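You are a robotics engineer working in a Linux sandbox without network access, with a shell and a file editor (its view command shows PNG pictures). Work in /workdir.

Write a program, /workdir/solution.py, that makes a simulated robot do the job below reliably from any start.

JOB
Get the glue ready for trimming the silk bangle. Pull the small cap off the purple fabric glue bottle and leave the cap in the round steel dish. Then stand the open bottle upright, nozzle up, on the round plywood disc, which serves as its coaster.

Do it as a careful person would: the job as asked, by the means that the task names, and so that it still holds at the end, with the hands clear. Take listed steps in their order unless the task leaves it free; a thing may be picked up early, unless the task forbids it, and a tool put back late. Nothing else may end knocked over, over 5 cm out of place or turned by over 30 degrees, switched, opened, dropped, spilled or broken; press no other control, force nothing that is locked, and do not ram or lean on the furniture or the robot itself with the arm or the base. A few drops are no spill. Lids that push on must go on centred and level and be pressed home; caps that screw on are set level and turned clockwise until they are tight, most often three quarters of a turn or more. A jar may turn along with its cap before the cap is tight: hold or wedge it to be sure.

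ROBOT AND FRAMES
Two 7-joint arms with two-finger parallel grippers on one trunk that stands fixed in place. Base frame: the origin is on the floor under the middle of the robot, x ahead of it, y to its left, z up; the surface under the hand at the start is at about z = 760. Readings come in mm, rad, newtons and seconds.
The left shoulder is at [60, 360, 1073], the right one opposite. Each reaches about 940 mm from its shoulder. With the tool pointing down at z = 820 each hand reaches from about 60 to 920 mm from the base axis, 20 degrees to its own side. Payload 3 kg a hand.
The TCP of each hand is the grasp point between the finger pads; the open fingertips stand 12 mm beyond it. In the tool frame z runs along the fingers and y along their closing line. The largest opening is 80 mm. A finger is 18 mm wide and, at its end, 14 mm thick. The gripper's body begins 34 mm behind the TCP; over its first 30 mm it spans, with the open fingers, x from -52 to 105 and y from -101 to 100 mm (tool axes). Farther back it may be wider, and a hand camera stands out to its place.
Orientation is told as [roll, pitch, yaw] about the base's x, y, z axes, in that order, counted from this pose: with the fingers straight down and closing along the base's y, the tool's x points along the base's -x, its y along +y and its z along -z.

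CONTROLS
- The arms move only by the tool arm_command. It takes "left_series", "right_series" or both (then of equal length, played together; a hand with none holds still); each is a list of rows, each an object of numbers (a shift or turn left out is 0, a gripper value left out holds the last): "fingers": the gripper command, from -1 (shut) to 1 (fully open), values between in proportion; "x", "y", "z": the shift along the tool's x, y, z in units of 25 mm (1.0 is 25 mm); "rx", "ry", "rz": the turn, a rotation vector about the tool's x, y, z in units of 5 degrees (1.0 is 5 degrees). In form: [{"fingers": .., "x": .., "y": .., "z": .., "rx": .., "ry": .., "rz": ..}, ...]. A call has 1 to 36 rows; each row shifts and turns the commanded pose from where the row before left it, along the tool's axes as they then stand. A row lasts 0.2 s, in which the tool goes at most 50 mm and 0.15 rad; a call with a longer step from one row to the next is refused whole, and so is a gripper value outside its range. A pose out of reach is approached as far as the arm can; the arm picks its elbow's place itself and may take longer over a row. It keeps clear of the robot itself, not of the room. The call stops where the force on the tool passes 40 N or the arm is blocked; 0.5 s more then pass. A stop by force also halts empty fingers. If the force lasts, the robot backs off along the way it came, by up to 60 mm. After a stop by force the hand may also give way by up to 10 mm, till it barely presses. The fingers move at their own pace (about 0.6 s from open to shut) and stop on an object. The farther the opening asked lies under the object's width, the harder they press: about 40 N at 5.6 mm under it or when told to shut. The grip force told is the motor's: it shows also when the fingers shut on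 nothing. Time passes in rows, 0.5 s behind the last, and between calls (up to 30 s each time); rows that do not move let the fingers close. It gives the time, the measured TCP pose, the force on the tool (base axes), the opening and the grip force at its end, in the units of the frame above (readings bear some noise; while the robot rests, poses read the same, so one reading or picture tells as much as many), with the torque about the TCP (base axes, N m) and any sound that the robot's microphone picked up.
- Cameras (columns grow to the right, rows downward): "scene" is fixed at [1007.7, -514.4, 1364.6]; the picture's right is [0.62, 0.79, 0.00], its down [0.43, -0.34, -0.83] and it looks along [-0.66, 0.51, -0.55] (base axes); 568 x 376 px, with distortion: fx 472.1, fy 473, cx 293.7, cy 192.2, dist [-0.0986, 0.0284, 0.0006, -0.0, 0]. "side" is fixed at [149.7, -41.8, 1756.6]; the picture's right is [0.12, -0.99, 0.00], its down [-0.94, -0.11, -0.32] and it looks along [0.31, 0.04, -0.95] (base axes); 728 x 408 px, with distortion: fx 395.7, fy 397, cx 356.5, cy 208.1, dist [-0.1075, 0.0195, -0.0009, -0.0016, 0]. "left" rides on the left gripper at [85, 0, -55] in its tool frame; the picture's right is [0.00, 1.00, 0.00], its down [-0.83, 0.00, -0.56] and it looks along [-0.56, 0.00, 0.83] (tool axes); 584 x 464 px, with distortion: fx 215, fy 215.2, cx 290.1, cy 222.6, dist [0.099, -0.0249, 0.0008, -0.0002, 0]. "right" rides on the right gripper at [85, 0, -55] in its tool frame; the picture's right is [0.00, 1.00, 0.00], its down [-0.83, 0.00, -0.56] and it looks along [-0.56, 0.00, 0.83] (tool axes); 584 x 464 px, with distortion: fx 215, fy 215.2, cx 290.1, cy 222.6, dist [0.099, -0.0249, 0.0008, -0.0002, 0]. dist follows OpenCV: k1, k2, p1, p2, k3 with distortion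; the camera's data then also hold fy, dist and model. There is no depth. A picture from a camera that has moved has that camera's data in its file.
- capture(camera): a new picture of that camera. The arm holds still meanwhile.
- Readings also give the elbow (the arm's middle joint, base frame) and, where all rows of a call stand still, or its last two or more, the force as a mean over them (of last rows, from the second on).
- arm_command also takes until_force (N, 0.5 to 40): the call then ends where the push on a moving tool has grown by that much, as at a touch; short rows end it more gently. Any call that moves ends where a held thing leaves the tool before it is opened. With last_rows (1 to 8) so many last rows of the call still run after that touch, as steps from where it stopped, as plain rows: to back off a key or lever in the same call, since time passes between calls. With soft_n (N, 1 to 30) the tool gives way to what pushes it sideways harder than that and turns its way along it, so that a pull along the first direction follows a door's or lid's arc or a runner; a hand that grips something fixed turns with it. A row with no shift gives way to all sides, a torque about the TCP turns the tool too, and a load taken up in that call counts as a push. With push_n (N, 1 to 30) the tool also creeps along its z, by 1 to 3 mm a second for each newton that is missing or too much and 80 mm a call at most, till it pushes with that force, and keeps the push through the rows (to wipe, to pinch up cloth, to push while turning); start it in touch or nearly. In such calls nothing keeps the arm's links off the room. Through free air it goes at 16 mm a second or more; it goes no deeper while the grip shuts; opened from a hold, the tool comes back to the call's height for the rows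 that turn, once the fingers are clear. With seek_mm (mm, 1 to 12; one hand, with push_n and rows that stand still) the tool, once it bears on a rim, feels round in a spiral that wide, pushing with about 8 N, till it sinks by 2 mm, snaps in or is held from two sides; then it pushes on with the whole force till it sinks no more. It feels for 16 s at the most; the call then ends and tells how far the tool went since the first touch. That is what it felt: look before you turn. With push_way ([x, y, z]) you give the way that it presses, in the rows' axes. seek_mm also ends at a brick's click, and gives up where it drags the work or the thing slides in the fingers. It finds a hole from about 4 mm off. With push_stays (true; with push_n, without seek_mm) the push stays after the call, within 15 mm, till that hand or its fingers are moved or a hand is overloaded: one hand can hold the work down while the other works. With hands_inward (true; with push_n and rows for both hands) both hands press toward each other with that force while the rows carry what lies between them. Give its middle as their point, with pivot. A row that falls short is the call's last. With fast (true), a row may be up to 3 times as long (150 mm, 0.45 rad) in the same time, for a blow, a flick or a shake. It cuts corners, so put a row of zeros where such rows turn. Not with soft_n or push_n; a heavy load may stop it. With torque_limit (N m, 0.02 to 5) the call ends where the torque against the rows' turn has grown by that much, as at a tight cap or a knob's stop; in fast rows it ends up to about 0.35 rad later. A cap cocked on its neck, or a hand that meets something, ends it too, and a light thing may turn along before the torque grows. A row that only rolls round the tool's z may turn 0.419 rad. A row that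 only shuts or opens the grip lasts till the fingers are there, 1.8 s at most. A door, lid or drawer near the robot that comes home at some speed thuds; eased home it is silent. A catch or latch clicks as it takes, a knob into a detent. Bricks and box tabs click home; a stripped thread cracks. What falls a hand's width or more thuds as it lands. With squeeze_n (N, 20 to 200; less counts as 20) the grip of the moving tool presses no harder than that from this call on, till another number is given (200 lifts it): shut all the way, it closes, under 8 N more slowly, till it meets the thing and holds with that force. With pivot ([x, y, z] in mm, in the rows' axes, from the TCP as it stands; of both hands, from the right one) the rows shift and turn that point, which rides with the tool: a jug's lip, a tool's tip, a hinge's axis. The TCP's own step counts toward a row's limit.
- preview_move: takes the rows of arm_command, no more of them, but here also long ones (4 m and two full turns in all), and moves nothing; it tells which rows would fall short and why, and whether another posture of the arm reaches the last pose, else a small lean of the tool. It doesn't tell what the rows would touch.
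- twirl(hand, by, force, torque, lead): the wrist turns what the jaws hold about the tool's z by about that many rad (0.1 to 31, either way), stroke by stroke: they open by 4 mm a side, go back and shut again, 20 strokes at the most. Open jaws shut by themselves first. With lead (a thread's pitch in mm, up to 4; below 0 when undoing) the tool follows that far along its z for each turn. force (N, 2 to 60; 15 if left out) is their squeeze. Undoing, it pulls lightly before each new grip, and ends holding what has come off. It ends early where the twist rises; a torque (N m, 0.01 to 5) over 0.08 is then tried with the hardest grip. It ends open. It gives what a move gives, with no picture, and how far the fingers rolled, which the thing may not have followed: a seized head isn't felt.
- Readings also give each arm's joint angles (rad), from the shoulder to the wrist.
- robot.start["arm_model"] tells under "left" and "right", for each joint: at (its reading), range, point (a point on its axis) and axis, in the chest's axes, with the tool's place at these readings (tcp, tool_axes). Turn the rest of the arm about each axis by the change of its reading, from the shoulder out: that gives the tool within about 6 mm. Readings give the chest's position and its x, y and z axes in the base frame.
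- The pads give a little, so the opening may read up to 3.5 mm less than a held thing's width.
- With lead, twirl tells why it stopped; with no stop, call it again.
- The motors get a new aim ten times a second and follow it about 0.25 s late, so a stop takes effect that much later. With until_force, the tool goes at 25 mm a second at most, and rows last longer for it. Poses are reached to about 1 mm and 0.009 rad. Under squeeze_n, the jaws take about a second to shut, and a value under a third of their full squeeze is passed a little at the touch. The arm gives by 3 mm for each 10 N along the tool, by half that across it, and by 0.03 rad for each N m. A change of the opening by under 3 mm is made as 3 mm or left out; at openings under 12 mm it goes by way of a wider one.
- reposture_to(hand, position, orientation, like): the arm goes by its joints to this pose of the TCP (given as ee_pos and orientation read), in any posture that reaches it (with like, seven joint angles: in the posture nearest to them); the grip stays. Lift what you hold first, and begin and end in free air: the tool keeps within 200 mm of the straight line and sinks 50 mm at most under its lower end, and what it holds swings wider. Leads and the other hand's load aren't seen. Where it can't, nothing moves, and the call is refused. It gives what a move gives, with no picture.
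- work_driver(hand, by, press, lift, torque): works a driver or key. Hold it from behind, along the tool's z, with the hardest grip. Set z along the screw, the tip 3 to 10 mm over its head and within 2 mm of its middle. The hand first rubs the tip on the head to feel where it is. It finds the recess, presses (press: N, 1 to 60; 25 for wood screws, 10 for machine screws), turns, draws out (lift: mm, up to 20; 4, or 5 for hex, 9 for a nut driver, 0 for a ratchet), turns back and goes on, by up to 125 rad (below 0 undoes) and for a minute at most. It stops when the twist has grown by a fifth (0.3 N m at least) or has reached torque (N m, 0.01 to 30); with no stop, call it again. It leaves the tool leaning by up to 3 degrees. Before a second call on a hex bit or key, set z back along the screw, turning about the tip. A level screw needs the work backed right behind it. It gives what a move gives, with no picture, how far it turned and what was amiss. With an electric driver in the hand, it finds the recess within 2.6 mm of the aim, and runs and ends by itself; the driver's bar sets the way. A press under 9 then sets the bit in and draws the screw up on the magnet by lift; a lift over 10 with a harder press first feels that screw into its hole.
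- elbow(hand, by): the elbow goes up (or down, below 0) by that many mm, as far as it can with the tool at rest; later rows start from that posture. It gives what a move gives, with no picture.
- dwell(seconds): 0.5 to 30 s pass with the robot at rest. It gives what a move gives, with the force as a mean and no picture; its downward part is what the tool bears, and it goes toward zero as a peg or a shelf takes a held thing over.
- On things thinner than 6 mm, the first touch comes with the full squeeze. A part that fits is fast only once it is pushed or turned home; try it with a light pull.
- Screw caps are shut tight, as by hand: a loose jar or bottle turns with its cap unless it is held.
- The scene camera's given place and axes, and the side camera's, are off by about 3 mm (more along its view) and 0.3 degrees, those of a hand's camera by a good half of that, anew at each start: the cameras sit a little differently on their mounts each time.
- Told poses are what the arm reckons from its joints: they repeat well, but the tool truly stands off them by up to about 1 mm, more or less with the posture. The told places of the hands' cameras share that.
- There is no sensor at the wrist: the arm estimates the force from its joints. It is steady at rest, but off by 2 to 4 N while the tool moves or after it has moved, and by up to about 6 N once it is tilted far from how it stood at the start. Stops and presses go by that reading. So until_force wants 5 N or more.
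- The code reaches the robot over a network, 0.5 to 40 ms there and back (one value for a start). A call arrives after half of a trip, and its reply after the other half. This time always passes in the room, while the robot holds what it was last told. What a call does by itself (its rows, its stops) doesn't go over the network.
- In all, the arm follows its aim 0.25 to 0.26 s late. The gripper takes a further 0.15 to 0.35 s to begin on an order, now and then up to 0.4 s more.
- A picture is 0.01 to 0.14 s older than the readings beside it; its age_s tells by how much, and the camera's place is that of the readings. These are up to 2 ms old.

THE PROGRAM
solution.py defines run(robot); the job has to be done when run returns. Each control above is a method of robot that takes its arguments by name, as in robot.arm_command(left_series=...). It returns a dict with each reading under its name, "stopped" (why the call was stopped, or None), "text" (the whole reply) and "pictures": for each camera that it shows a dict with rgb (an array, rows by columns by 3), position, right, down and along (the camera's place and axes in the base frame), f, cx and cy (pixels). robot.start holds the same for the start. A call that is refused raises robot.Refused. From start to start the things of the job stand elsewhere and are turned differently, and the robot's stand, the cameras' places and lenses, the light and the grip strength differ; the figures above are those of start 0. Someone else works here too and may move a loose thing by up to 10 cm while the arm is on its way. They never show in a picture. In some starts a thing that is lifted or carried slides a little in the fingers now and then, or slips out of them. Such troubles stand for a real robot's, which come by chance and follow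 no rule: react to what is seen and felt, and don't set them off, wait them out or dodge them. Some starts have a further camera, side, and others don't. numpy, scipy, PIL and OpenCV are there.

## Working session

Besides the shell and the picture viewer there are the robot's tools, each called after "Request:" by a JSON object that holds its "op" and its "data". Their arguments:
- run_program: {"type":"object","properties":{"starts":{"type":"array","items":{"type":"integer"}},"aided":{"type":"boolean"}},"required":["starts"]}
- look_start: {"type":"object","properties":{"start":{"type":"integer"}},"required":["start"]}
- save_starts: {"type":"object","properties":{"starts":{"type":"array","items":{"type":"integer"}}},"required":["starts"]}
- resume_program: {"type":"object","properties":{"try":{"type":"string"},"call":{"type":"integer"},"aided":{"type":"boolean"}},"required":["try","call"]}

Start 0 reads:
t: 0.0
left_ee_pos: [491.0, 210.2, 1024.9]
left_orientation: [0.0, 0.002, -0.002]
left_wrist_force: [0.0, 0.0, 0.0]
left_moment: [0.0, 0.0, 0.0]
left_grip_width: 79.9
left_finger_force: 0.1
left_joint angles: [0.216, -0.216, 0.115, 2.438, 0.031, 0.922, 0.309]
left_elbow: [70.0, 348.1, 1398.8]
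right_ee_pos: [528.7, -230.0, 1044.0]
right_orientation: [0.0, 0.0, -0.002]
right_wrist_force: [0.0, 0.0, 0.0]
right_moment: [0.0, 0.0, 0.0]
right_grip_width: 79.9
right_finger_force: 0.0
right_joint angles: [0.18, -0.152, 0.089, 2.316, 0.016, 0.976, 0.258]
right_elbow: [92.2, -347.0, 1397.9]
chest position: [-0.0, -0.1, 1073.1]
chest axes: [[1.0, -0.0002, 0.0], [0.0002, 1.0, 0.0], [0.0, 0.0, 1.0]]
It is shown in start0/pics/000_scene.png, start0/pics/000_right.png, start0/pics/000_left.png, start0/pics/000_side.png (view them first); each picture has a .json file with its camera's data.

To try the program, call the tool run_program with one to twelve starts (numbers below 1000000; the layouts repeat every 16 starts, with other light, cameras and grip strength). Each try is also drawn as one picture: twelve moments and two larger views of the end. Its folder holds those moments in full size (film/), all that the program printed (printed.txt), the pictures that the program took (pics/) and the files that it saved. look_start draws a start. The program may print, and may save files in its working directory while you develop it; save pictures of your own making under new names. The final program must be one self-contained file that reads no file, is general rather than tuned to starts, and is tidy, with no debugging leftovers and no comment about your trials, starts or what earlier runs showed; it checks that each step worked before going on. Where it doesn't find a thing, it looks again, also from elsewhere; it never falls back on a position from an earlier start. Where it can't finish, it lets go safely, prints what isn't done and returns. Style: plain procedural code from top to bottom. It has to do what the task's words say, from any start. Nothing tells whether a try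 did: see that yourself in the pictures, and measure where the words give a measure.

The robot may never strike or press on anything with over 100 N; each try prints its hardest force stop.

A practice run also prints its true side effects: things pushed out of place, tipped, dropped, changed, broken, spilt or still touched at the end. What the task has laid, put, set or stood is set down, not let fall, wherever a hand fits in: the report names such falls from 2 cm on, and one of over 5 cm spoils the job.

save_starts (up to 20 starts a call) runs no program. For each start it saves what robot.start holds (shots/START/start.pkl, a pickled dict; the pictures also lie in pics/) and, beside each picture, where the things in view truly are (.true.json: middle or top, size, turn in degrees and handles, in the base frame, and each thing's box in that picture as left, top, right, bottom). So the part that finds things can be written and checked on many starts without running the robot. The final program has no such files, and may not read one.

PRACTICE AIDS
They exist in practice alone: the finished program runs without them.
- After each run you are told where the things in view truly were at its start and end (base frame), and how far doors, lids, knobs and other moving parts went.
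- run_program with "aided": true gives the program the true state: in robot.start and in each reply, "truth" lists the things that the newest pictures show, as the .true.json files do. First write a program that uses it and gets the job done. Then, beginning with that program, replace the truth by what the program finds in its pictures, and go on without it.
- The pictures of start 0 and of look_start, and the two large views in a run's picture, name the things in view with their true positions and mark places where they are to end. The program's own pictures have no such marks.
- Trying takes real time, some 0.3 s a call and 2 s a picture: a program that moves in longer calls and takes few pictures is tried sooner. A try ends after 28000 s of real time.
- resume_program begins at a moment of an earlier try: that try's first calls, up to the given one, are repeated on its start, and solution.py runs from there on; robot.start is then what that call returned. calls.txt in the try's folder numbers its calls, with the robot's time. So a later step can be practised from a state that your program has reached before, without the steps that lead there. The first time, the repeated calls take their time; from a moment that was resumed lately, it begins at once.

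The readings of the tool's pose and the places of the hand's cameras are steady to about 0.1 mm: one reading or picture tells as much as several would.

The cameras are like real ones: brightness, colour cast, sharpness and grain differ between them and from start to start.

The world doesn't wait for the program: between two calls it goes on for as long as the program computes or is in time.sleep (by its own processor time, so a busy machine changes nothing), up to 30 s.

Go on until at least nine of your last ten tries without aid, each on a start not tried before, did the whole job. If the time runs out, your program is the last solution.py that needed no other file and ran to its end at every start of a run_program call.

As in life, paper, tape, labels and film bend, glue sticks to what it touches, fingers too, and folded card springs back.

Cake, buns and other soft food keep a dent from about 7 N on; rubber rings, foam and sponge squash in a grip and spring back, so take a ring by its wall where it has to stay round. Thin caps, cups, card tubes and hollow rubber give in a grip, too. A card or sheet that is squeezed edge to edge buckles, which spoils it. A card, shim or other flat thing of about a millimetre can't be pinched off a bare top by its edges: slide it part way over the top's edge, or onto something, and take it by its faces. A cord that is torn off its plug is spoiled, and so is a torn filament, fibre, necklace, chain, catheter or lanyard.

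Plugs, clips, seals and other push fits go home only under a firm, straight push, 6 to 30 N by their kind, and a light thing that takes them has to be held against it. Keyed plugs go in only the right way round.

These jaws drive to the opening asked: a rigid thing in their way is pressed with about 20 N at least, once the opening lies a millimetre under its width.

```bash
cd /workdir; ls -laR . | head -50; cat start0/pics/*.json
```

```text
.:
total 16
drwxr-xr-x  4 agent agent 4096 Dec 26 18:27 .
drwxr-xr-x 22 root  root  4096 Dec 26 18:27 ..
drwxr-xr-x  2 agent agent 4096 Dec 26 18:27 pics
drwxr-xr-x  3 agent agent 4096 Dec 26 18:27 start0

./pics:
total 8
drwxr-xr-x 2 agent agent 4096 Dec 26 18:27 .
drwxr-xr-x 4 agent agent 4096 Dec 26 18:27 ..

./start0:
total 12
drwxr-xr-x 3 agent agent 4096 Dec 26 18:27 .
drwxr-xr-x 4 agent agent 4096 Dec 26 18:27 ..
drwxr-xr-x 2 agent agent 4096 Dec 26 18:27 pics

./start0/pics:
total 1688
drwxr-xr-x 2 agent agent   4096 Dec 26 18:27 .
drwxr-xr-x 3 agent agent   4096 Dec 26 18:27 ..
-rw-r--r-- 1 agent agent    272 Jan  1  1970 000_left.json
-rw-r--r-- 1 agent agent 457486 Jan  1  1970 000_left.png
-rw-r--r-- 1 agent agent    271 Jan  1  1970 000_right.json
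-rw-r--r-- 1 agent agent 463026 Jan  1  1970 000_right.png
-rw-r--r-- 1 agent agent    273 Jan  1  1970 000_scene.json
-rw-r--r-- 1 agent agent 370307 Jan  1  1970 000_scene.png
-rw-r--r-- 1 agent agent    275 Jan  1  1970 000_side.json
-rw-r--r-- 1 agent agent 402631 Jan  1  1970 000_side.png
{"position": [406.0, 211.0, 1079.3], "right": [0.0004, 1.0, 0.0001], "down": [0.8286, -0.0004, 0.5598], "along": [0.5598, -0.0002, -0.8286], "f": 215.0, "cx": 290.1, "cy": 222.6, "fy": 215.2, "dist": [0.099, -0.0249, 0.0008, -0.0002, 0], "model": "radial", "age_s": 0.106}{"position": [444.0, -230.5, 1099.9], "right": [0.0001, 1.0, -0.0002], "down": [0.8275, -0.0, 0.5614], "along": [0.5614, -0.0002, -0.8275], "f": 215.0, "cx": 290.1, "cy": 222.6, "fy": 215.2, "dist": [0.099, -0.0249, 0.0008, -0.0002, 0], "model": "radial", "age_s": 0.114}{"position": [1007.7, -514.4, 1364.6], "right": [0.6157, 0.7879, 0.0], "down": [0.4344, -0.3395, -0.8343], "along": [-0.6574, 0.5137, -0.5513], "f": 472.1, "cx": 293.7, "cy": 192.2, "fy": 473.0, "dist": [-0.0986, 0.0284, 0.0006, -0.0, 0], "model": "radial", "age_s": 0.115}{"position": [149.7, -41.8, 1756.6], "right": [0.1189, -0.9929, 0.0], "down": [-0.9422, -0.1129, -0.3153], "along": [0.3131, 0.0375, -0.949], "f": 395.7, "cx": 356.5, "cy": 208.1, "fy": 397.0, "dist": [-0.1075, 0.0195, -0.0009, -0.0016, 0], "model": "radial", "age_s": 0.108}
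```

View /workdir/start0/pics/000_scene.png

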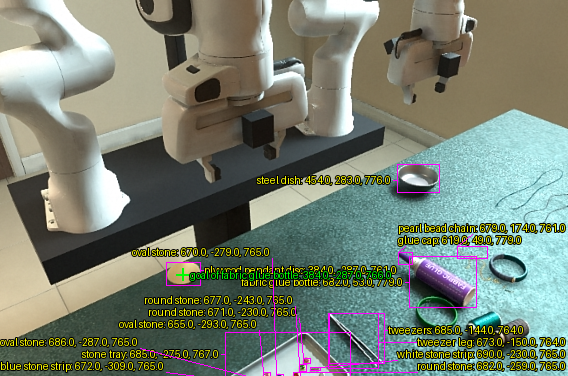

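View /workdir/start0/pics/000_right.png

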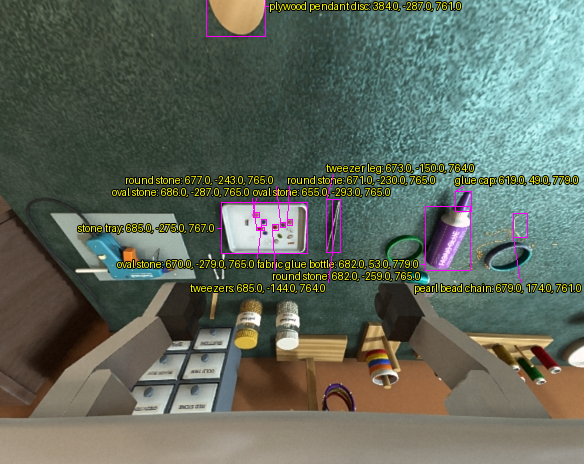

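View /workdir/start0/pics/000_left.png

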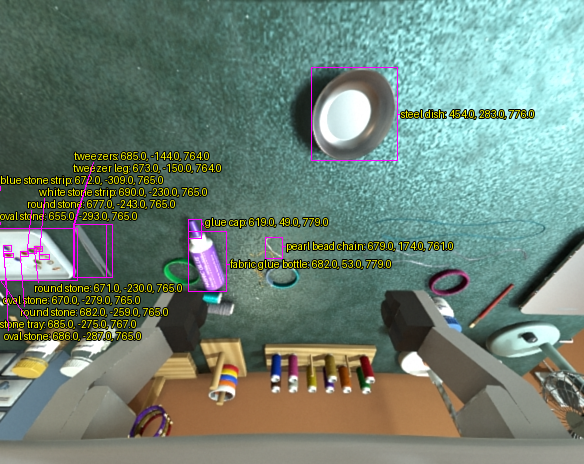

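View /workdir/start0/pics/000_side.png

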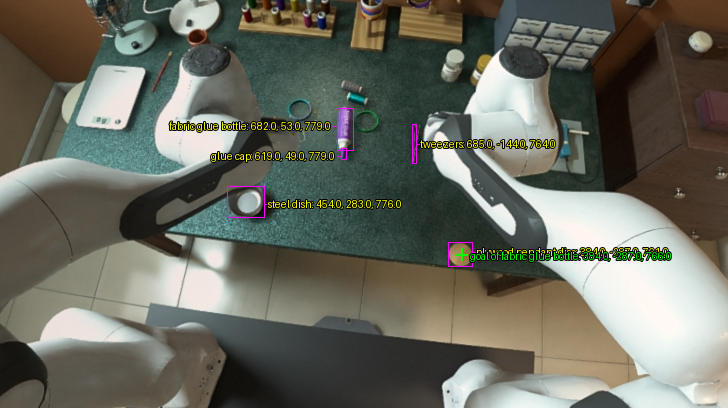

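Request:
{"op": "save_starts", "data": {"starts": [0,1,2,3,4,5,6,7,8,9,10,11,12,13,14,15]}}

```text
shots/0: start.pkl, pics/000_scene.true.json, pics/000_right.true.json, pics/000_left.true.json, pics/000_side.true.json
shots/1: start.pkl, pics/000_scene.true.json, pics/000_right.true.json, pics/000_left.true.json, pics/000_side.true.json
shots/2: start.pkl, pics/000_scene.true.json, pics/000_right.true.json, pics/000_left.true.json, pics/000_side.true.json
shots/3: start.pkl, pics/000_scene.true.json, pics/000_right.true.json, pics/000_left.true.json, pics/000_side.true.json
shots/4: start.pkl, pics/000_scene.true.json, pics/000_right.true.json, pics/000_left.true.json, pics/000_side.true.json
shots/5: start.pkl, pics/000_scene.true.json, pics/000_right.true.json, pics/000_left.true.json, pics/000_side.true.json
shots/6: start.pkl, pics/000_scene.true.json, pics/000_right.true.json, pics/000_left.true.json, pics/000_side.true.json
shots/7: start.pkl, pics/000_scene.true.json, pics/000_right.true.json, pics/000_left.true.json, pics/000_side.true.json
shots/8: start.pkl, pics/000_scene.true.json, pics/000_right.true.json, pics/000_left.true.json, pics/000_side.true.json
shots/9: start.pkl, pics/000_scene.true.json, pics/000_right.true.json, pics/000_left.true.json, pics/000_side.true.json
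shots/10: start.pkl, pics/000_scene.true.json, pics/000_right.true.json, pics/000_left.true.json, pics/000_side.true.json
shots/11: start.pkl, pics/000_scene.true.json, pics/000_right.true.json, pics/000_left.true.json, pics/000_side.true.json
shots/12: start.pkl, pics/000_scene.true.json, pics/000_right.true.json, pics/000_left.true.json, pics/000_side.true.json
shots/13: start.pkl, pics/000_scene.true.json, pics/000_right.true.json, pics/000_left.true.json, pics/000_side.true.json
shots/14: start.pkl, pics/000_scene.true.json, pics/000_right.true.json, pics/000_left.true.json, pics/000_side.true.json
shots/15: start.pkl, pics/000_scene.true.json, pics/000_right.true.json, pics/000_left.true.json, pics/000_side.true.json
```

```bash
cd /workdir; ls -R shots/0 shots/1; cat shots/0/pics/000_left.true.json; echo; python3 -c "
import pickle
s=pickle.load(open('shots/0/start.pkl','rb'))
for k,v in s.items():
    if k=='pictures':
        for c,p in v.items(): print(c,{a:(b if a!='rgb' else b.shape) for a,b in p.items()})
    else: print(k,':',v)
"; nproc; python3 -V; python3 -c "import cv2,scipy,numpy;print(cv2.__version__,scipy.__version__,numpy.__version__)"; pip list 2>/dev/null
```

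```text
shots/0:
pics
start.pkl

shots/0/pics:
000_left.json
000_left.png
000_left.true.json
000_right.json
000_right.png
000_right.true.json
000_scene.json
000_scene.png
000_scene.true.json
000_side.json
000_side.png
000_side.true.json

shots/1:
pics
start.pkl

shots/1/pics:
000_left.json
000_left.png
000_left.true.json
000_right.json
000_right.png
000_right.true.json
000_scene.json
000_scene.png
000_scene.true.json
000_side.json
000_side.png
000_side.true.json
{"time_s": 0.0, "things": [{"name": "fabric glue bottle", "centre": [682.0, 53.0, 779.0], "size": [38.0, 38.0, 146.0], "yaw": 94.0, "tilt": 90, "foot_top_z": [756.0, 803.0], "box": [188, 231, 226, 291]}, {"name": "steel dish", "centre": [454.0, 283.0, 776.0], "size": [96.0, 94.0, 31.0], "yaw": 175.0, "tilt": 0, "foot_top_z": [760.0, 791.0], "box": [311, 67, 397, 160]}, {"name": "plywood pendant disc", "centre": [384.0, -287.0, 761.0], "size": [60.0, 60.0, 3.0], "yaw": 149.0, "tilt": 0, "foot_top_z": [760.0, 763.0]}, {"name": "oval stone", "centre": [655.0, -293.0, 765.0], "size": [13.0, 8.0, 3.0], "yaw": -83.0, "tilt": 0, "foot_top_z": [764.0, 767.0], "box": [-13, 239, -4, 243]}, {"name": "round stone", "centre": [671.0, -230.0, 765.0], "size": [10.0, 10.0, 3.0], "yaw": 35.0, "tilt": 0, "foot_top_z": [764.0, 767.0], "box": [34, 246, 42, 251]}, {"name": "round stone", "centre": [677.0, -243.0, 765.0], "size": [10.0, 10.0, 3.0], "yaw": -14.0, "tilt": 0, "foot_top_z": [764.0, 767.0], "box": [27, 248, 36, 253]}, {"name": "oval stone", "centre": [670.0, -279.0, 765.0], "size": [13.0, 8.0, 3.0], "yaw": -11.0, "tilt": 0, "foot_top_z": [764.0, 767.0], "box": [3, 245, 11, 251]}, {"name": "round stone", "centre": [682.0, -259.0, 765.0], "size": [10.0, 10.0, 3.0], "yaw": 57.0, "tilt": 0, "foot_top_z": [764.0, 767.0], "box":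 [20, 251, 28, 256]}, {"name": "glue cap", "centre": [619.0, 49.0, 779.0], "size": [14.0, 14.0, 30.0], "yaw": 94.0, "tilt": 90, "foot_top_z": [770.0, 788.0], "box": [188, 219, 201, 238]}, {"name": "white stone strip", "centre": [690.0, -230.0, 765.0], "size": [13.0, 3.0, 3.0], "yaw": 59.0, "tilt": 0, "foot_top_z": [764.0, 767.0], "box": [39, 254, 49, 259]}, {"name": "blue stone strip", "centre": [672.0, -309.0, 765.0], "size": [13.0, 3.0, 3.0], "yaw": -8.0, "tilt": 0, "foot_top_z": [764.0, 767.0], "box": [-15, 246, -7, 253]}, {"name": "stone tray", "centre": [685.0, -275.0, 767.0], "size": [150.0, 110.0, 14.0], "yaw": -90.0, "tilt": 0, "foot_top_z": [760.0, 774.0], "box": [-22, 228, 77, 280]}, {"name": "tweezer leg", "centre": [673.0, -150.0, 764.0], "moves": "turns", "axis": [0.0, 0.0, 1.0], "pivot": [625.0, -145.0, 760.0], "now": -0.0, "shut_open": [0.0, 5.0], "box": [73, 224, 106, 277]}, {"name": "oval stone", "centre": [686.0, -287.0, 765.0], "size": [13.0, 8.0, 3.0], "yaw": -80.0, "tilt": 0, "foot_top_z": [764.0, 767.0], "box": [4, 253, 13, 257]}, {"name": "pearl bead chain", "centre": [679.0, 174.0, 761.0], "corners": [[704.0, 192.0, 761.0], [704.0, 192.0, 761.0], [653.0, 175.0, 761.0], [660.0, 164.0, 761.0]], "top_z": 761.0, "box": [265, 237, 282, 258]}, {"name": "tweezers", "centre": [685.0, -144.0, 764.0], "size": [120.0, 7.0, 9.0], "yaw": -2.0, "tilt": 0, "foot_top_z": [760.0, 769.0], "box": [74, 224, 112, 277]}]}
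stopped : None
text : t: 0.0
left_ee_pos: [491.0, 210.2, 1024.9]
left_orientation: [0.0, 0.002, -0.002]
left_wrist_force: [0.0, 0.0, 0.0]
left_moment: [0.0, 0.0, 0.0]
left_grip_width: 79.9
left_finger_force: 0.1
left_joint angles: [0.216, -0.216, 0.115, 2.438, 0.031, 0.922, 0.309]
left_elbow: [70.0, 348.1, 1398.8]
right_ee_pos: [528.7, -230.0, 1044.0]
right_orientation: [0.0, 0.0, -0.002]
right_wrist_force: [0.0, 0.0, 0.0]
right_moment: [0.0, 0.0, 0.0]
right_grip_width: 79.9
right_finger_force: 0.0
right_joint angles: [0.18, -0.152, 0.089, 2.316, 0.016, 0.976, 0.258]
right_elbow: [92.2, -347.0, 1397.9]
chest position: [-0.0, -0.1, 1073.1]
chest axes: [[1.0, -0.0002, 0.0], [0.0002, 1.0, 0.0], [0.0, 0.0, 1.0]]
t : 0.0
left_ee_pos : [491.0, 210.2, 1024.9]
left_orientation : [0.0, 0.002, -0.002]
left_wrist_force : [0.0, 0.0, 0.0]
left_moment : [0.0, 0.0, 0.0]
left_grip_width : 79.9
left_finger_force : 0.1
left_joint angles : [0.216, -0.216, 0.115, 2.438, 0.031, 0.922, 0.309]
left_elbow : [70.0, 348.1, 1398.8]
right_ee_pos : [528.7, -230.0, 1044.0]
right_orientation : [0.0, 0.0, -0.002]
right_wrist_force : [0.0, 0.0, 0.0]
right_moment : [0.0, 0.0, 0.0]
right_grip_width : 79.9
right_finger_force : 0.0
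right_joint angles : [0.18, -0.152, 0.089, 2.316, 0.016, 0.976, 0.258]
right_elbow : [92.2, -347.0, 1397.9]
chest position : [-0.0, -0.1, 1073.1]
chest axes : [[1.0, -0.0002, 0.0], [0.0002, 1.0, 0.0], [0.0, 0.0, 1.0]]
scene {'position': array([1007.7, -514.4, 1364.6]), 'right': array([0.6157, 0.7879, 0.    ]), 'down': array([ 0.4344, -0.3395, -0.8343]), 'along': array([-0.6574,  0.5137, -0.5513]), 'f': 472.1, 'cx': 293.7, 'cy': 192.2, 'fy': 473.0, 'dist': array([-0.0986,  0.0284,  0.0006, -0.    ,  0.    ]), 'model': 'radial', 'age_s': 0.115, 'rgb': (376, 568, 3)}
right {'position': array([ 444. , -230.5, 1099.9]), 'right': array([ 1.e-04,  1.e+00, -2.e-04]), 'down': array([ 0.8275, -0.    ,  0.5614]), 'along': array([ 5.614e-01, -2.000e-04, -8.275e-01]), 'f': 215.0, 'cx': 290.1, 'cy': 222.6, 'fy': 215.2, 'dist': array([ 0.099 , -0.0249,  0.0008, -0.0002,  0.    ]), 'model': 'radial', 'age_s': 0.114, 'rgb': (464, 584, 3)}
left {'position': array([ 406. ,  211. , 1079.3]), 'right': array([4.e-04, 1.e+00, 1.e-04]), 'down': array([ 8.286e-01, -4.000e-04,  5.598e-01]), 'along': array([ 5.598e-01, -2.000e-04, -8.286e-01]), 'f': 215.0, 'cx': 290.1, 'cy': 222.6, 'fy': 215.2, 'dist': array([ 0.099 , -0.0249,  0.0008, -0.0002,  0.    ]), 'model': 'radial', 'age_s': 0.106, 'rgb': (464, 584, 3)}
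side {'position': array([ 149.7,  -41.8, 1756.6]), 'right': array([ 0.1189, -0.9929,  0.    ]), 'down': array([-0.9422, -0.1129, -0.3153]), 'along': array([ 0.3131,  0.0375, -0.949 ]), 'f': 395.7, 'cx': 356.5, 'cy': 208.1, 'fy': 397.0, 'dist': array([-0.1075,  0.0195, -0.0009, -0.0016,  0.    ]), 'model': 'radial', 'age_s': 0.108, 'rgb': (408, 728, 3)}
arm_model : {'left': {'at': [0.21642, -0.21625, 0.11537, 2.43735, 0.03142, 0.92084, 0.30892], 'range': [[-2.86234, 2.86234], [-1.72788, 1.72788], [-2.86234, 2.86234], [0.10472, 3.03687], [-2.86234, 2.86234], [-0.57596, 3.12414], [-3.64774, 2.07694]], 'point': [[60.0, 360.0, 0.0], [60.0, 360.0, 0.0], [-6.2, 374.6, 308.6], [69.9, 348.1, 326.2], [407.5, 237.1, 158.9], [407.5, 237.1, 158.9], [491.1, 210.3, 51.8]], 'axis': [[0.0, 0.0, -1.0], [0.2148, 0.9767, 0.0], [0.2096, -0.0461, -0.9767], [0.3232, 0.946, 0.0247], [-0.7572, 0.2429, 0.6064], [0.3052, 0.9523, -0.0003], [0.0016, -0.0002, 1.0]], 'slides': [False, False, False, False, False, False, False], 'tcp': [491.0, 210.3, -48.2], 'tool_axes': [[-1.0, 0.0011, 0.0016], [0.0011, 1.0, 0.0002], [-0.0016, 0.0002, -1.0]]}, 'right': {'at': [0.17925, -0.15149, 0.08919, 2.31605, 0.01623, 0.97616, 0.25883], 'range': [[-2.86234, 2.86234], [-1.72788, 1.72788], [-2.86234, 2.86234], [0.10472, 3.03687], [-2.86234, 2.86234], [-0.57596, 3.12414], [-3.64774, 2.07694]], 'point': [[60.0, -360.0, 0.0], [60.0, -360.0, 0.0], [13.1, -368.5, 312.4], [91.7, -346.8, 324.8], [443.6, -252.5, 178.1], [443.6, -252.5, 178.1], [528.7, -230.0, 71.1]], 'axis': [[0.0, 0.0, 1.0], [-0.1782, 0.984, 0.0], [-0.1485, -0.0269, 0.9886], [-0.2641, 0.9644, -0.0134], [0.801, 0.2116, -0.56], [-0.2553, 0.9669, 0.0001], [0.0002, 0.0001, -1.0]], 'slides': [False, False, False, False, False, False, False], 'tcp': [528.7, -230.0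, -28.9], 'tool_axes': [[-1.0, 0.0007, -0.0002], [0.0007, 1.0, 0.0001], [0.0002, 0.0001, -1.0]]}}
2
Python 3.13.15
4.12.0 1.16.1 2.3.5
```

```bash
cd /workdir; python3 -c "
import json,glob,pickle
for i in range(16):
    s=pickle.load(open(f'shots/{i}/start.pkl','rb'))
    print('---',i,s['left_ee_pos'],s['right_ee_pos'],s['chest position'],list(s['pictures']), s['pictures']['scene']['position'], s['pictures']['left']['rgb'].shape, s['pictures']['left']['f'])
    d={}
    for f in glob.glob(f'shots/{i}/pics/*.true.json'):
        for t in json.load(open(f))['things']:
            d.setdefault(t['name'],t)
    for n in ['fabric glue bottle','glue cap','steel dish','plywood pendant disc']:
        t=d.get(n)
        print('   ',n,t and {k:v for k,v in t.items() if k not in('name','box')})
    print('   ',[n for n in d if 'stone' not in n])
"
python3 -c "
from PIL import Image
for cam in ['scene','side','left','right']:
  for g in range(2):
    ims=[Image.open(f'/workdir/shots/{i}/pics/000_{cam}.png') for i in range(g*8,g*8+8)]
    w=max(i.size[0] for i in ims);h=max(i.size[1] for i in ims)
    M=Image.new('RGB',(w*3,h*3))
    for k,im in enumerate(ims): M.paste(im,((k%3)*w,(k//3)*h))
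    M.save(f'/tmp/m_{cam}_{g}.png')
"
```

```text
--- 0 [491.0, 210.2, 1024.9] [528.7, -230.0, 1044.0] [-0.0, -0.1, 1073.1] ['scene', 'right', 'left', 'side'] [1007.7 -514.4 1364.6] (464, 584, 3) 215.0
    fabric glue bottle {'centre': [682.0, 53.0, 779.0], 'size': [38.0, 38.0, 146.0], 'yaw': 94.0, 'tilt': 90, 'foot_top_z': [756.0, 803.0]}
    glue cap {'centre': [619.0, 49.0, 779.0], 'size': [14.0, 14.0, 30.0], 'yaw': 94.0, 'tilt': 90, 'foot_top_z': [770.0, 788.0]}
    steel dish {'centre': [454.0, 283.0, 776.0], 'size': [96.0, 94.0, 31.0], 'yaw': 175.0, 'tilt': 0, 'foot_top_z': [760.0, 791.0]}
    plywood pendant disc {'centre': [384.0, -287.0, 761.0], 'size': [60.0, 60.0, 3.0], 'yaw': 149.0, 'tilt': 0, 'foot_top_z': [760.0, 763.0]}
    ['fabric glue bottle', 'steel dish', 'plywood pendant disc', 'glue cap', 'tweezer leg', 'pearl bead chain', 'tweezers']
--- 1 [529.3, 317.1, 1011.8] [526.2, -147.6, 1055.9] [0.0, -0.1, 1072.9] ['scene', 'right', 'left', 'side'] [ 932.7 -376.5 1355.3] (464, 584, 3) 215.0
    fabric glue bottle {'centre': [682.0, 53.0, 779.0], 'size': [38.0, 38.0, 146.0], 'yaw': 94.0, 'tilt': 90, 'foot_top_z': [756.0, 803.0]}
    glue cap {'centre': [619.0, 49.0, 779.0], 'size': [14.0, 14.0, 30.0], 'yaw': 94.0, 'tilt': 90, 'foot_top_z': [770.0, 788.0]}
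    steel dish {'centre': [428.0, -33.0, 776.0], 'size': [96.0, 94.0, 31.0], 'yaw': 27.0, 'tilt': 0, 'foot_top_z': [760.0, 791.0]}
    plywood pendant disc {'centre': [633.0, 124.0, 761.0], 'size': [60.0, 60.0, 3.0], 'yaw': -91.0, 'tilt': 0, 'foot_top_z': [760.0, 763.0]}
    ['fabric glue bottle', 'steel dish', 'plywood pendant disc', 'pearl bead chain', 'tweezer leg', 'tweezers', 'silk strand', 'glue cap', 'peacock silk bangle']
--- 2 [587.9, 302.4, 1010.9] [497.5, -152.5, 1000.9] [0.0, -0.1, 1072.9] ['scene', 'right', 'left', 'side'] [1053.   303.  1384.5] (464, 584, 3) 215.0
    fabric glue bottle {'centre': [682.0, 53.0, 779.0], 'size': [38.0, 38.0, 146.0], 'yaw': 94.0, 'tilt': 90, 'foot_top_z': [756.0, 803.0]}
    glue cap {'centre': [619.0, 49.0, 779.0], 'size': [14.0, 14.0, 30.0], 'yaw': 94.0, 'tilt': 90, 'foot_top_z': [770.0, 788.0]}
    steel dish {'centre': [578.0, 167.0, 776.0], 'size': [96.0, 94.0, 31.0], 'yaw': 35.0, 'tilt': 0, 'foot_top_z': [760.0, 791.0]}
    plywood pendant disc {'centre': [614.0, -58.0, 761.0], 'size': [60.0, 60.0, 3.0], 'yaw': -117.0, 'tilt': 0, 'foot_top_z': [760.0, 763.0]}
    ['fabric glue bottle', 'steel dish', 'plywood pendant disc', 'tweezer leg', 'tweezers', 'pearl bead chain', 'peacock silk bangle', 'gold ball chain', 'silk strand', 'glue cap']
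--- 3 [518.3, 184.9, 1025.7] [579.9, -260.5, 1078.7] [-0.1, 0.1, 1073.0] ['scene', 'right', 'left', 'side'] [ 981.4  447.7 1482.3] (464, 584, 3) 215.0
    fabric glue bottle {'centre': [682.0, 3.0, 779.0], 'size': [38.0, 38.0, 146.0], 'yaw': 94.0, 'tilt': 90, 'foot_top_z': [756.0, 803.0]}
    glue cap {'centre': [619.0, -1.0, 779.0], 'size': [14.0, 14.0, 30.0], 'yaw': 94.0, 'tilt': 90, 'foot_top_z': [770.0, 788.0]}
    steel dish {'centre': [436.0, 274.0, 776.0], 'size': [96.0, 94.0, 31.0], 'yaw': 133.0, 'tilt': 0, 'foot_top_z': [760.0, 791.0]}
    plywood pendant disc {'centre': [561.0, -193.0, 761.0], 'size': [60.0, 60.0, 3.0], 'yaw': 27.0, 'tilt': 0, 'foot_top_z': [760.0, 763.0]}
    ['fabric glue bottle', 'steel dish', 'plywood pendant disc', 'pearl bead chain', 'glue cap', 'tweezer leg', 'tweezers']
--- 4 [482.1, 213.7, 1007.4] [495.2, -212.9, 1035.2] [-0.1, 0.0, 1073.1] ['scene', 'right', 'left', 'side'] [ 878.6  600.8 1382. ] (464, 584, 3) 215.0
    fabric glue bottle {'centre': [732.0, 3.0, 779.0], 'size': [38.0, 38.0, 146.0], 'yaw': 94.0, 'tilt': 90, 'foot_top_z': [756.0, 803.0]}
    glue cap {'centre': [669.0, -1.0, 779.0], 'size': [14.0, 14.0, 30.0], 'yaw': 94.0, 'tilt': 90, 'foot_top_z': [770.0, 788.0]}
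    steel dish {'centre': [460.0, 261.0, 776.0], 'size': [96.0, 94.0, 31.0], 'yaw': 83.0, 'tilt': 0, 'foot_top_z': [760.0, 791.0]}
    plywood pendant disc {'centre': [553.0, -135.0, 761.0], 'size': [60.0, 60.0, 3.0], 'yaw': -33.0, 'tilt': 0, 'foot_top_z': [760.0, 763.0]}
    ['fabric glue bottle', 'steel dish', 'plywood pendant disc', 'tweezer leg', 'tweezers', 'pearl bead chain', 'glue cap']
--- 5 [637.6, 266.1, 1007.2] [555.7, -248.5, 1082.5] [-0.0, -0.2, 1073.0] ['scene', 'right', 'left', 'side'] [ 291.1  709.3 1375.3] (464, 584, 3) 215.0
    fabric glue bottle {'centre': [632.0, 53.0, 779.0], 'size': [38.0, 38.0, 146.0], 'yaw': 94.0, 'tilt': 90, 'foot_top_z': [756.0, 803.0]}
    glue cap {'centre': [569.0, 49.0, 779.0], 'size': [14.0, 14.0, 30.0], 'yaw': 94.0, 'tilt': 90, 'foot_top_z': [770.0, 788.0]}
    steel dish {'centre': [363.0, 293.0, 776.0], 'size': [96.0, 94.0, 31.0], 'yaw': -10.0, 'tilt': 0, 'foot_top_z': [760.0, 791.0]}
    plywood pendant disc {'centre': [478.0, -63.0, 761.0], 'size': [60.0, 60.0, 3.0], 'yaw': 120.0, 'tilt': 0, 'foot_top_z': [760.0, 763.0]}
    ['fabric glue bottle', 'steel dish', 'plywood pendant disc', 'peacock silk bangle', 'pearl bead chain', 'gold ball chain', 'glue cap', 'silk strand']
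--- 6 [494.2, 167.9, 980.9] [463.4, -253.9, 1027.3] [0.2, 0.2, 1072.9] ['scene', 'right', 'left', 'side'] [ 932.6 -632.4 1321.8] (464, 584, 3) 215.0
    fabric glue bottle {'centre': [732.0, 53.0, 779.0], 'size': [38.0, 38.0, 146.0], 'yaw': 94.0, 'tilt': 90, 'foot_top_z': [756.0, 803.0]}
    glue cap {'centre': [669.0, 49.0, 779.0], 'size': [14.0, 14.0, 30.0], 'yaw': 94.0, 'tilt': 90, 'foot_top_z': [770.0, 788.0]}
    steel dish {'centre': [543.0, 149.0, 776.0], 'size': [96.0, 94.0, 31.0], 'yaw': -139.0, 'tilt': 0, 'foot_top_z': [760.0, 791.0]}
    plywood pendant disc {'centre': [575.0, -291.0, 761.0], 'size': [60.0, 60.0, 3.0], 'yaw': -131.0, 'tilt': 0, 'foot_top_z': [760.0, 763.0]}
    ['fabric glue bottle', 'steel dish', 'plywood pendant disc', 'glue cap', 'pearl bead chain', 'gold ball chain', 'peacock silk bangle']
--- 7 [597.8, 313.2, 1068.2] [597.1, -109.9, 1059.5] [-0.1, 0.0, 1072.9] ['scene', 'right', 'left', 'side'] [ 250.8  702.3 1384.4] (464, 584, 3) 215.0
    fabric glue bottle {'centre': [632.0, 103.0, 779.0], 'size': [38.0, 38.0, 146.0], 'yaw': 94.0, 'tilt': 90, 'foot_top_z': [756.0, 803.0]}
    glue cap None
    steel dish {'centre': [412.0, 318.0, 776.0], 'size': [96.0, 94.0, 31.0], 'yaw': 111.0, 'tilt': 0, 'foot_top_z': [760.0, 791.0]}
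    plywood pendant disc {'centre': [465.0, 32.0, 761.0], 'size': [60.0, 60.0, 3.0], 'yaw': 175.0, 'tilt': 0, 'foot_top_z': [760.0, 763.0]}
    ['fabric glue bottle', 'steel dish', 'plywood pendant disc', 'tweezer leg', 'tweezers', 'pearl bead chain']
--- 8 [625.5, 307.6, 996.6] [668.8, -170.7, 995.7] [-0.1, -0.0, 1072.9] ['scene', 'right', 'left', 'side'] [1041.8  380.6 1432.9] (464, 584, 3) 215.0
    fabric glue bottle {'centre': [682.0, 103.0, 779.0], 'size': [38.0, 38.0, 146.0], 'yaw': 94.0, 'tilt': 90, 'foot_top_z': [756.0, 803.0]}
    glue cap None
    steel dish {'centre': [558.0, 292.0, 776.0], 'size': [96.0, 94.0, 31.0], 'yaw': -148.0, 'tilt': 0, 'foot_top_z': [760.0, 791.0]}
    plywood pendant disc {'centre': [607.0, -31.0, 761.0], 'size': [60.0, 60.0, 3.0], 'yaw': -18.0, 'tilt': 0, 'foot_top_z': [760.0, 763.0]}
    ['fabric glue bottle', 'steel dish', 'plywood pendant disc']
--- 9 [592.1, 264.2, 998.7] [525.0, -236.9, 1050.2] [-0.1, 0.2, 1072.9] ['scene', 'right', 'left', 'side'] [ 874.7  455.5 1503.9] (464, 584, 3) 215.0
    fabric glue bottle {'centre': [682.0, 3.0, 779.0], 'size': [38.0, 38.0, 146.0], 'yaw': 94.0, 'tilt': 90, 'foot_top_z': [756.0, 803.0]}
    glue cap None
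    steel dish {'centre': [488.0, 305.0, 776.0], 'size': [96.0, 94.0, 31.0], 'yaw': -21.0, 'tilt': 0, 'foot_top_z': [760.0, 791.0]}
    plywood pendant disc {'centre': [492.0, -122.0, 761.0], 'size': [60.0, 60.0, 3.0], 'yaw': 134.0, 'tilt': 0, 'foot_top_z': [760.0, 763.0]}
    ['fabric glue bottle', 'steel dish', 'plywood pendant disc', 'pearl bead chain', 'silk strand', 'peacock silk bangle', 'gold ball chain', 'tweezer leg', 'tweezers']
--- 10 [522.8, 155.4, 1045.8] [572.0, -311.5, 989.4] [0.0, 0.1, 1073.0] ['scene', 'right', 'left', 'side'] [ 554.9 -504.5 1604.4] (464, 584, 3) 215.0
    fabric glue bottle {'centre': [632.0, 53.0, 779.0], 'size': [38.0, 38.0, 146.0], 'yaw': 94.0, 'tilt': 90, 'foot_top_z': [756.0, 803.0]}
    glue cap None
    steel dish {'centre': [482.0, 287.0, 776.0], 'size': [96.0, 94.0, 31.0], 'yaw': -57.0, 'tilt': 0, 'foot_top_z': [760.0, 791.0]}
    plywood pendant disc {'centre': [351.0, -258.0, 761.0], 'size': [60.0, 60.0, 3.0], 'yaw': -24.0, 'tilt': 0, 'foot_top_z': [760.0, 763.0]}
    ['fabric glue bottle', 'steel dish', 'plywood pendant disc']
--- 11 [527.6, 368.6, 1065.5] [492.7, -174.0, 1058.7] [-0.0, -0.1, 1073.2] ['scene', 'right', 'left', 'side'] [ 838.9  568.2 1422.1] (464, 584, 3) 215.0
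    fabric glue bottle {'centre': [682.0, 103.0, 779.0], 'size': [38.0, 38.0, 146.0], 'yaw': 94.0, 'tilt': 90, 'foot_top_z': [756.0, 803.0]}
    glue cap None
    steel dish {'centre': [576.0, 225.0, 776.0], 'size': [96.0, 94.0, 31.0], 'yaw': -79.0, 'tilt': 0, 'foot_top_z': [760.0, 791.0]}
    plywood pendant disc {'centre': [520.0, 95.0, 761.0], 'size': [60.0, 60.0, 3.0], 'yaw': 20.0, 'tilt': 0, 'foot_top_z': [760.0, 763.0]}
    ['fabric glue bottle', 'steel dish', 'plywood pendant disc', 'tweezer leg', 'tweezers', 'pearl bead chain']
--- 12 [474.1, 309.7, 1037.2] [578.6, -183.0, 1080.0] [-0.1, 0.0, 1073.1] ['scene', 'right', 'left', 'side'] [ 191.6 -532.3 1336.4] (464, 584, 3) 215.0
    fabric glue bottle {'centre': [682.0, 103.0, 779.0], 'size': [38.0, 38.0, 146.0], 'yaw': 94.0, 'tilt': 90, 'foot_top_z': [756.0, 803.0]}
    glue cap None
    steel dish {'centre': [415.0, 406.0, 776.0], 'size': [96.0, 94.0, 31.0], 'yaw': 147.0, 'tilt': 0, 'foot_top_z': [760.0, 791.0]}
    plywood pendant disc {'centre': [394.0, 12.0, 761.0], 'size': [60.0, 60.0, 3.0], 'yaw': 37.0, 'tilt': 0, 'foot_top_z': [760.0, 763.0]}
    ['fabric glue bottle', 'steel dish', 'plywood pendant disc', 'tweezer leg', 'tweezers']
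--- 13 [560.6, 168.0, 1007.9] [489.7, -208.6, 995.4] [0.1, -0.1, 1072.8] ['scene', 'right', 'left', 'side'] [ 852.6 -489.4 1459.3] (464, 584, 3) 215.0
    fabric glue bottle {'centre': [732.0, 53.0, 779.0], 'size': [38.0, 38.0, 146.0], 'yaw': 94.0, 'tilt': 90, 'foot_top_z': [756.0, 803.0]}
    glue cap {'centre': [669.0, 49.0, 779.0], 'size': [14.0, 14.0, 30.0], 'yaw': 94.0, 'tilt': 90, 'foot_top_z': [770.0, 788.0]}
    steel dish {'centre': [443.0, 8.0, 776.0], 'size': [96.0, 94.0, 31.0], 'yaw': 75.0, 'tilt': 0, 'foot_top_z': [760.0, 791.0]}
    plywood pendant disc {'centre': [509.0, -186.0, 761.0], 'size': [60.0, 60.0, 3.0], 'yaw': 25.0, 'tilt': 0, 'foot_top_z': [760.0, 763.0]}
    ['fabric glue bottle', 'steel dish', 'plywood pendant disc', 'glue cap', 'pearl bead chain', 'gold ball chain', 'tweezer leg', 'tweezers', 'peacock silk bangle']
--- 14 [504.4, 343.8, 1054.4] [612.7, -182.2, 1032.1] [0.0, 0.1, 1072.9] ['scene', 'right', 'left', 'side'] [ 908.9  496.6 1592.5] (464, 584, 3) 215.0
    fabric glue bottle {'centre': [682.0, 103.0, 779.0], 'size': [38.0, 38.0, 146.0], 'yaw': 94.0, 'tilt': 90, 'foot_top_z': [756.0, 803.0]}
    glue cap None
    steel dish {'centre': [456.0, 390.0, 776.0], 'size': [96.0, 94.0, 31.0], 'yaw': -168.0, 'tilt': 0, 'foot_top_z': [760.0, 791.0]}
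    plywood pendant disc {'centre': [645.0, 14.0, 761.0], 'size': [60.0, 60.0, 3.0], 'yaw': -114.0, 'tilt': 0, 'foot_top_z': [760.0, 763.0]}
    ['fabric glue bottle', 'steel dish', 'plywood pendant disc', 'tweezer leg']
--- 15 [468.7, 269.0, 997.8] [542.5, -187.3, 996.7] [0.0, -0.1, 1073.2] ['scene', 'right', 'left', 'side'] [  83.9  680.8 1359.9] (464, 584, 3) 215.0
    fabric glue bottle {'centre': [632.0, 53.0, 779.0], 'size': [38.0, 38.0, 146.0], 'yaw': 94.0, 'tilt': 90, 'foot_top_z': [756.0, 803.0]}
    glue cap None
    steel dish {'centre': [463.0, 374.0, 776.0], 'size': [96.0, 94.0, 31.0], 'yaw': 159.0, 'tilt': 0, 'foot_top_z': [760.0, 791.0]}
    plywood pendant disc {'centre': [445.0, 40.0, 761.0], 'size': [60.0, 60.0, 3.0], 'yaw': -1.0, 'tilt': 0, 'foot_top_z': [760.0, 763.0]}
    ['fabric glue bottle', 'steel dish', 'plywood pendant disc', 'tweezer leg', 'tweezers']
```

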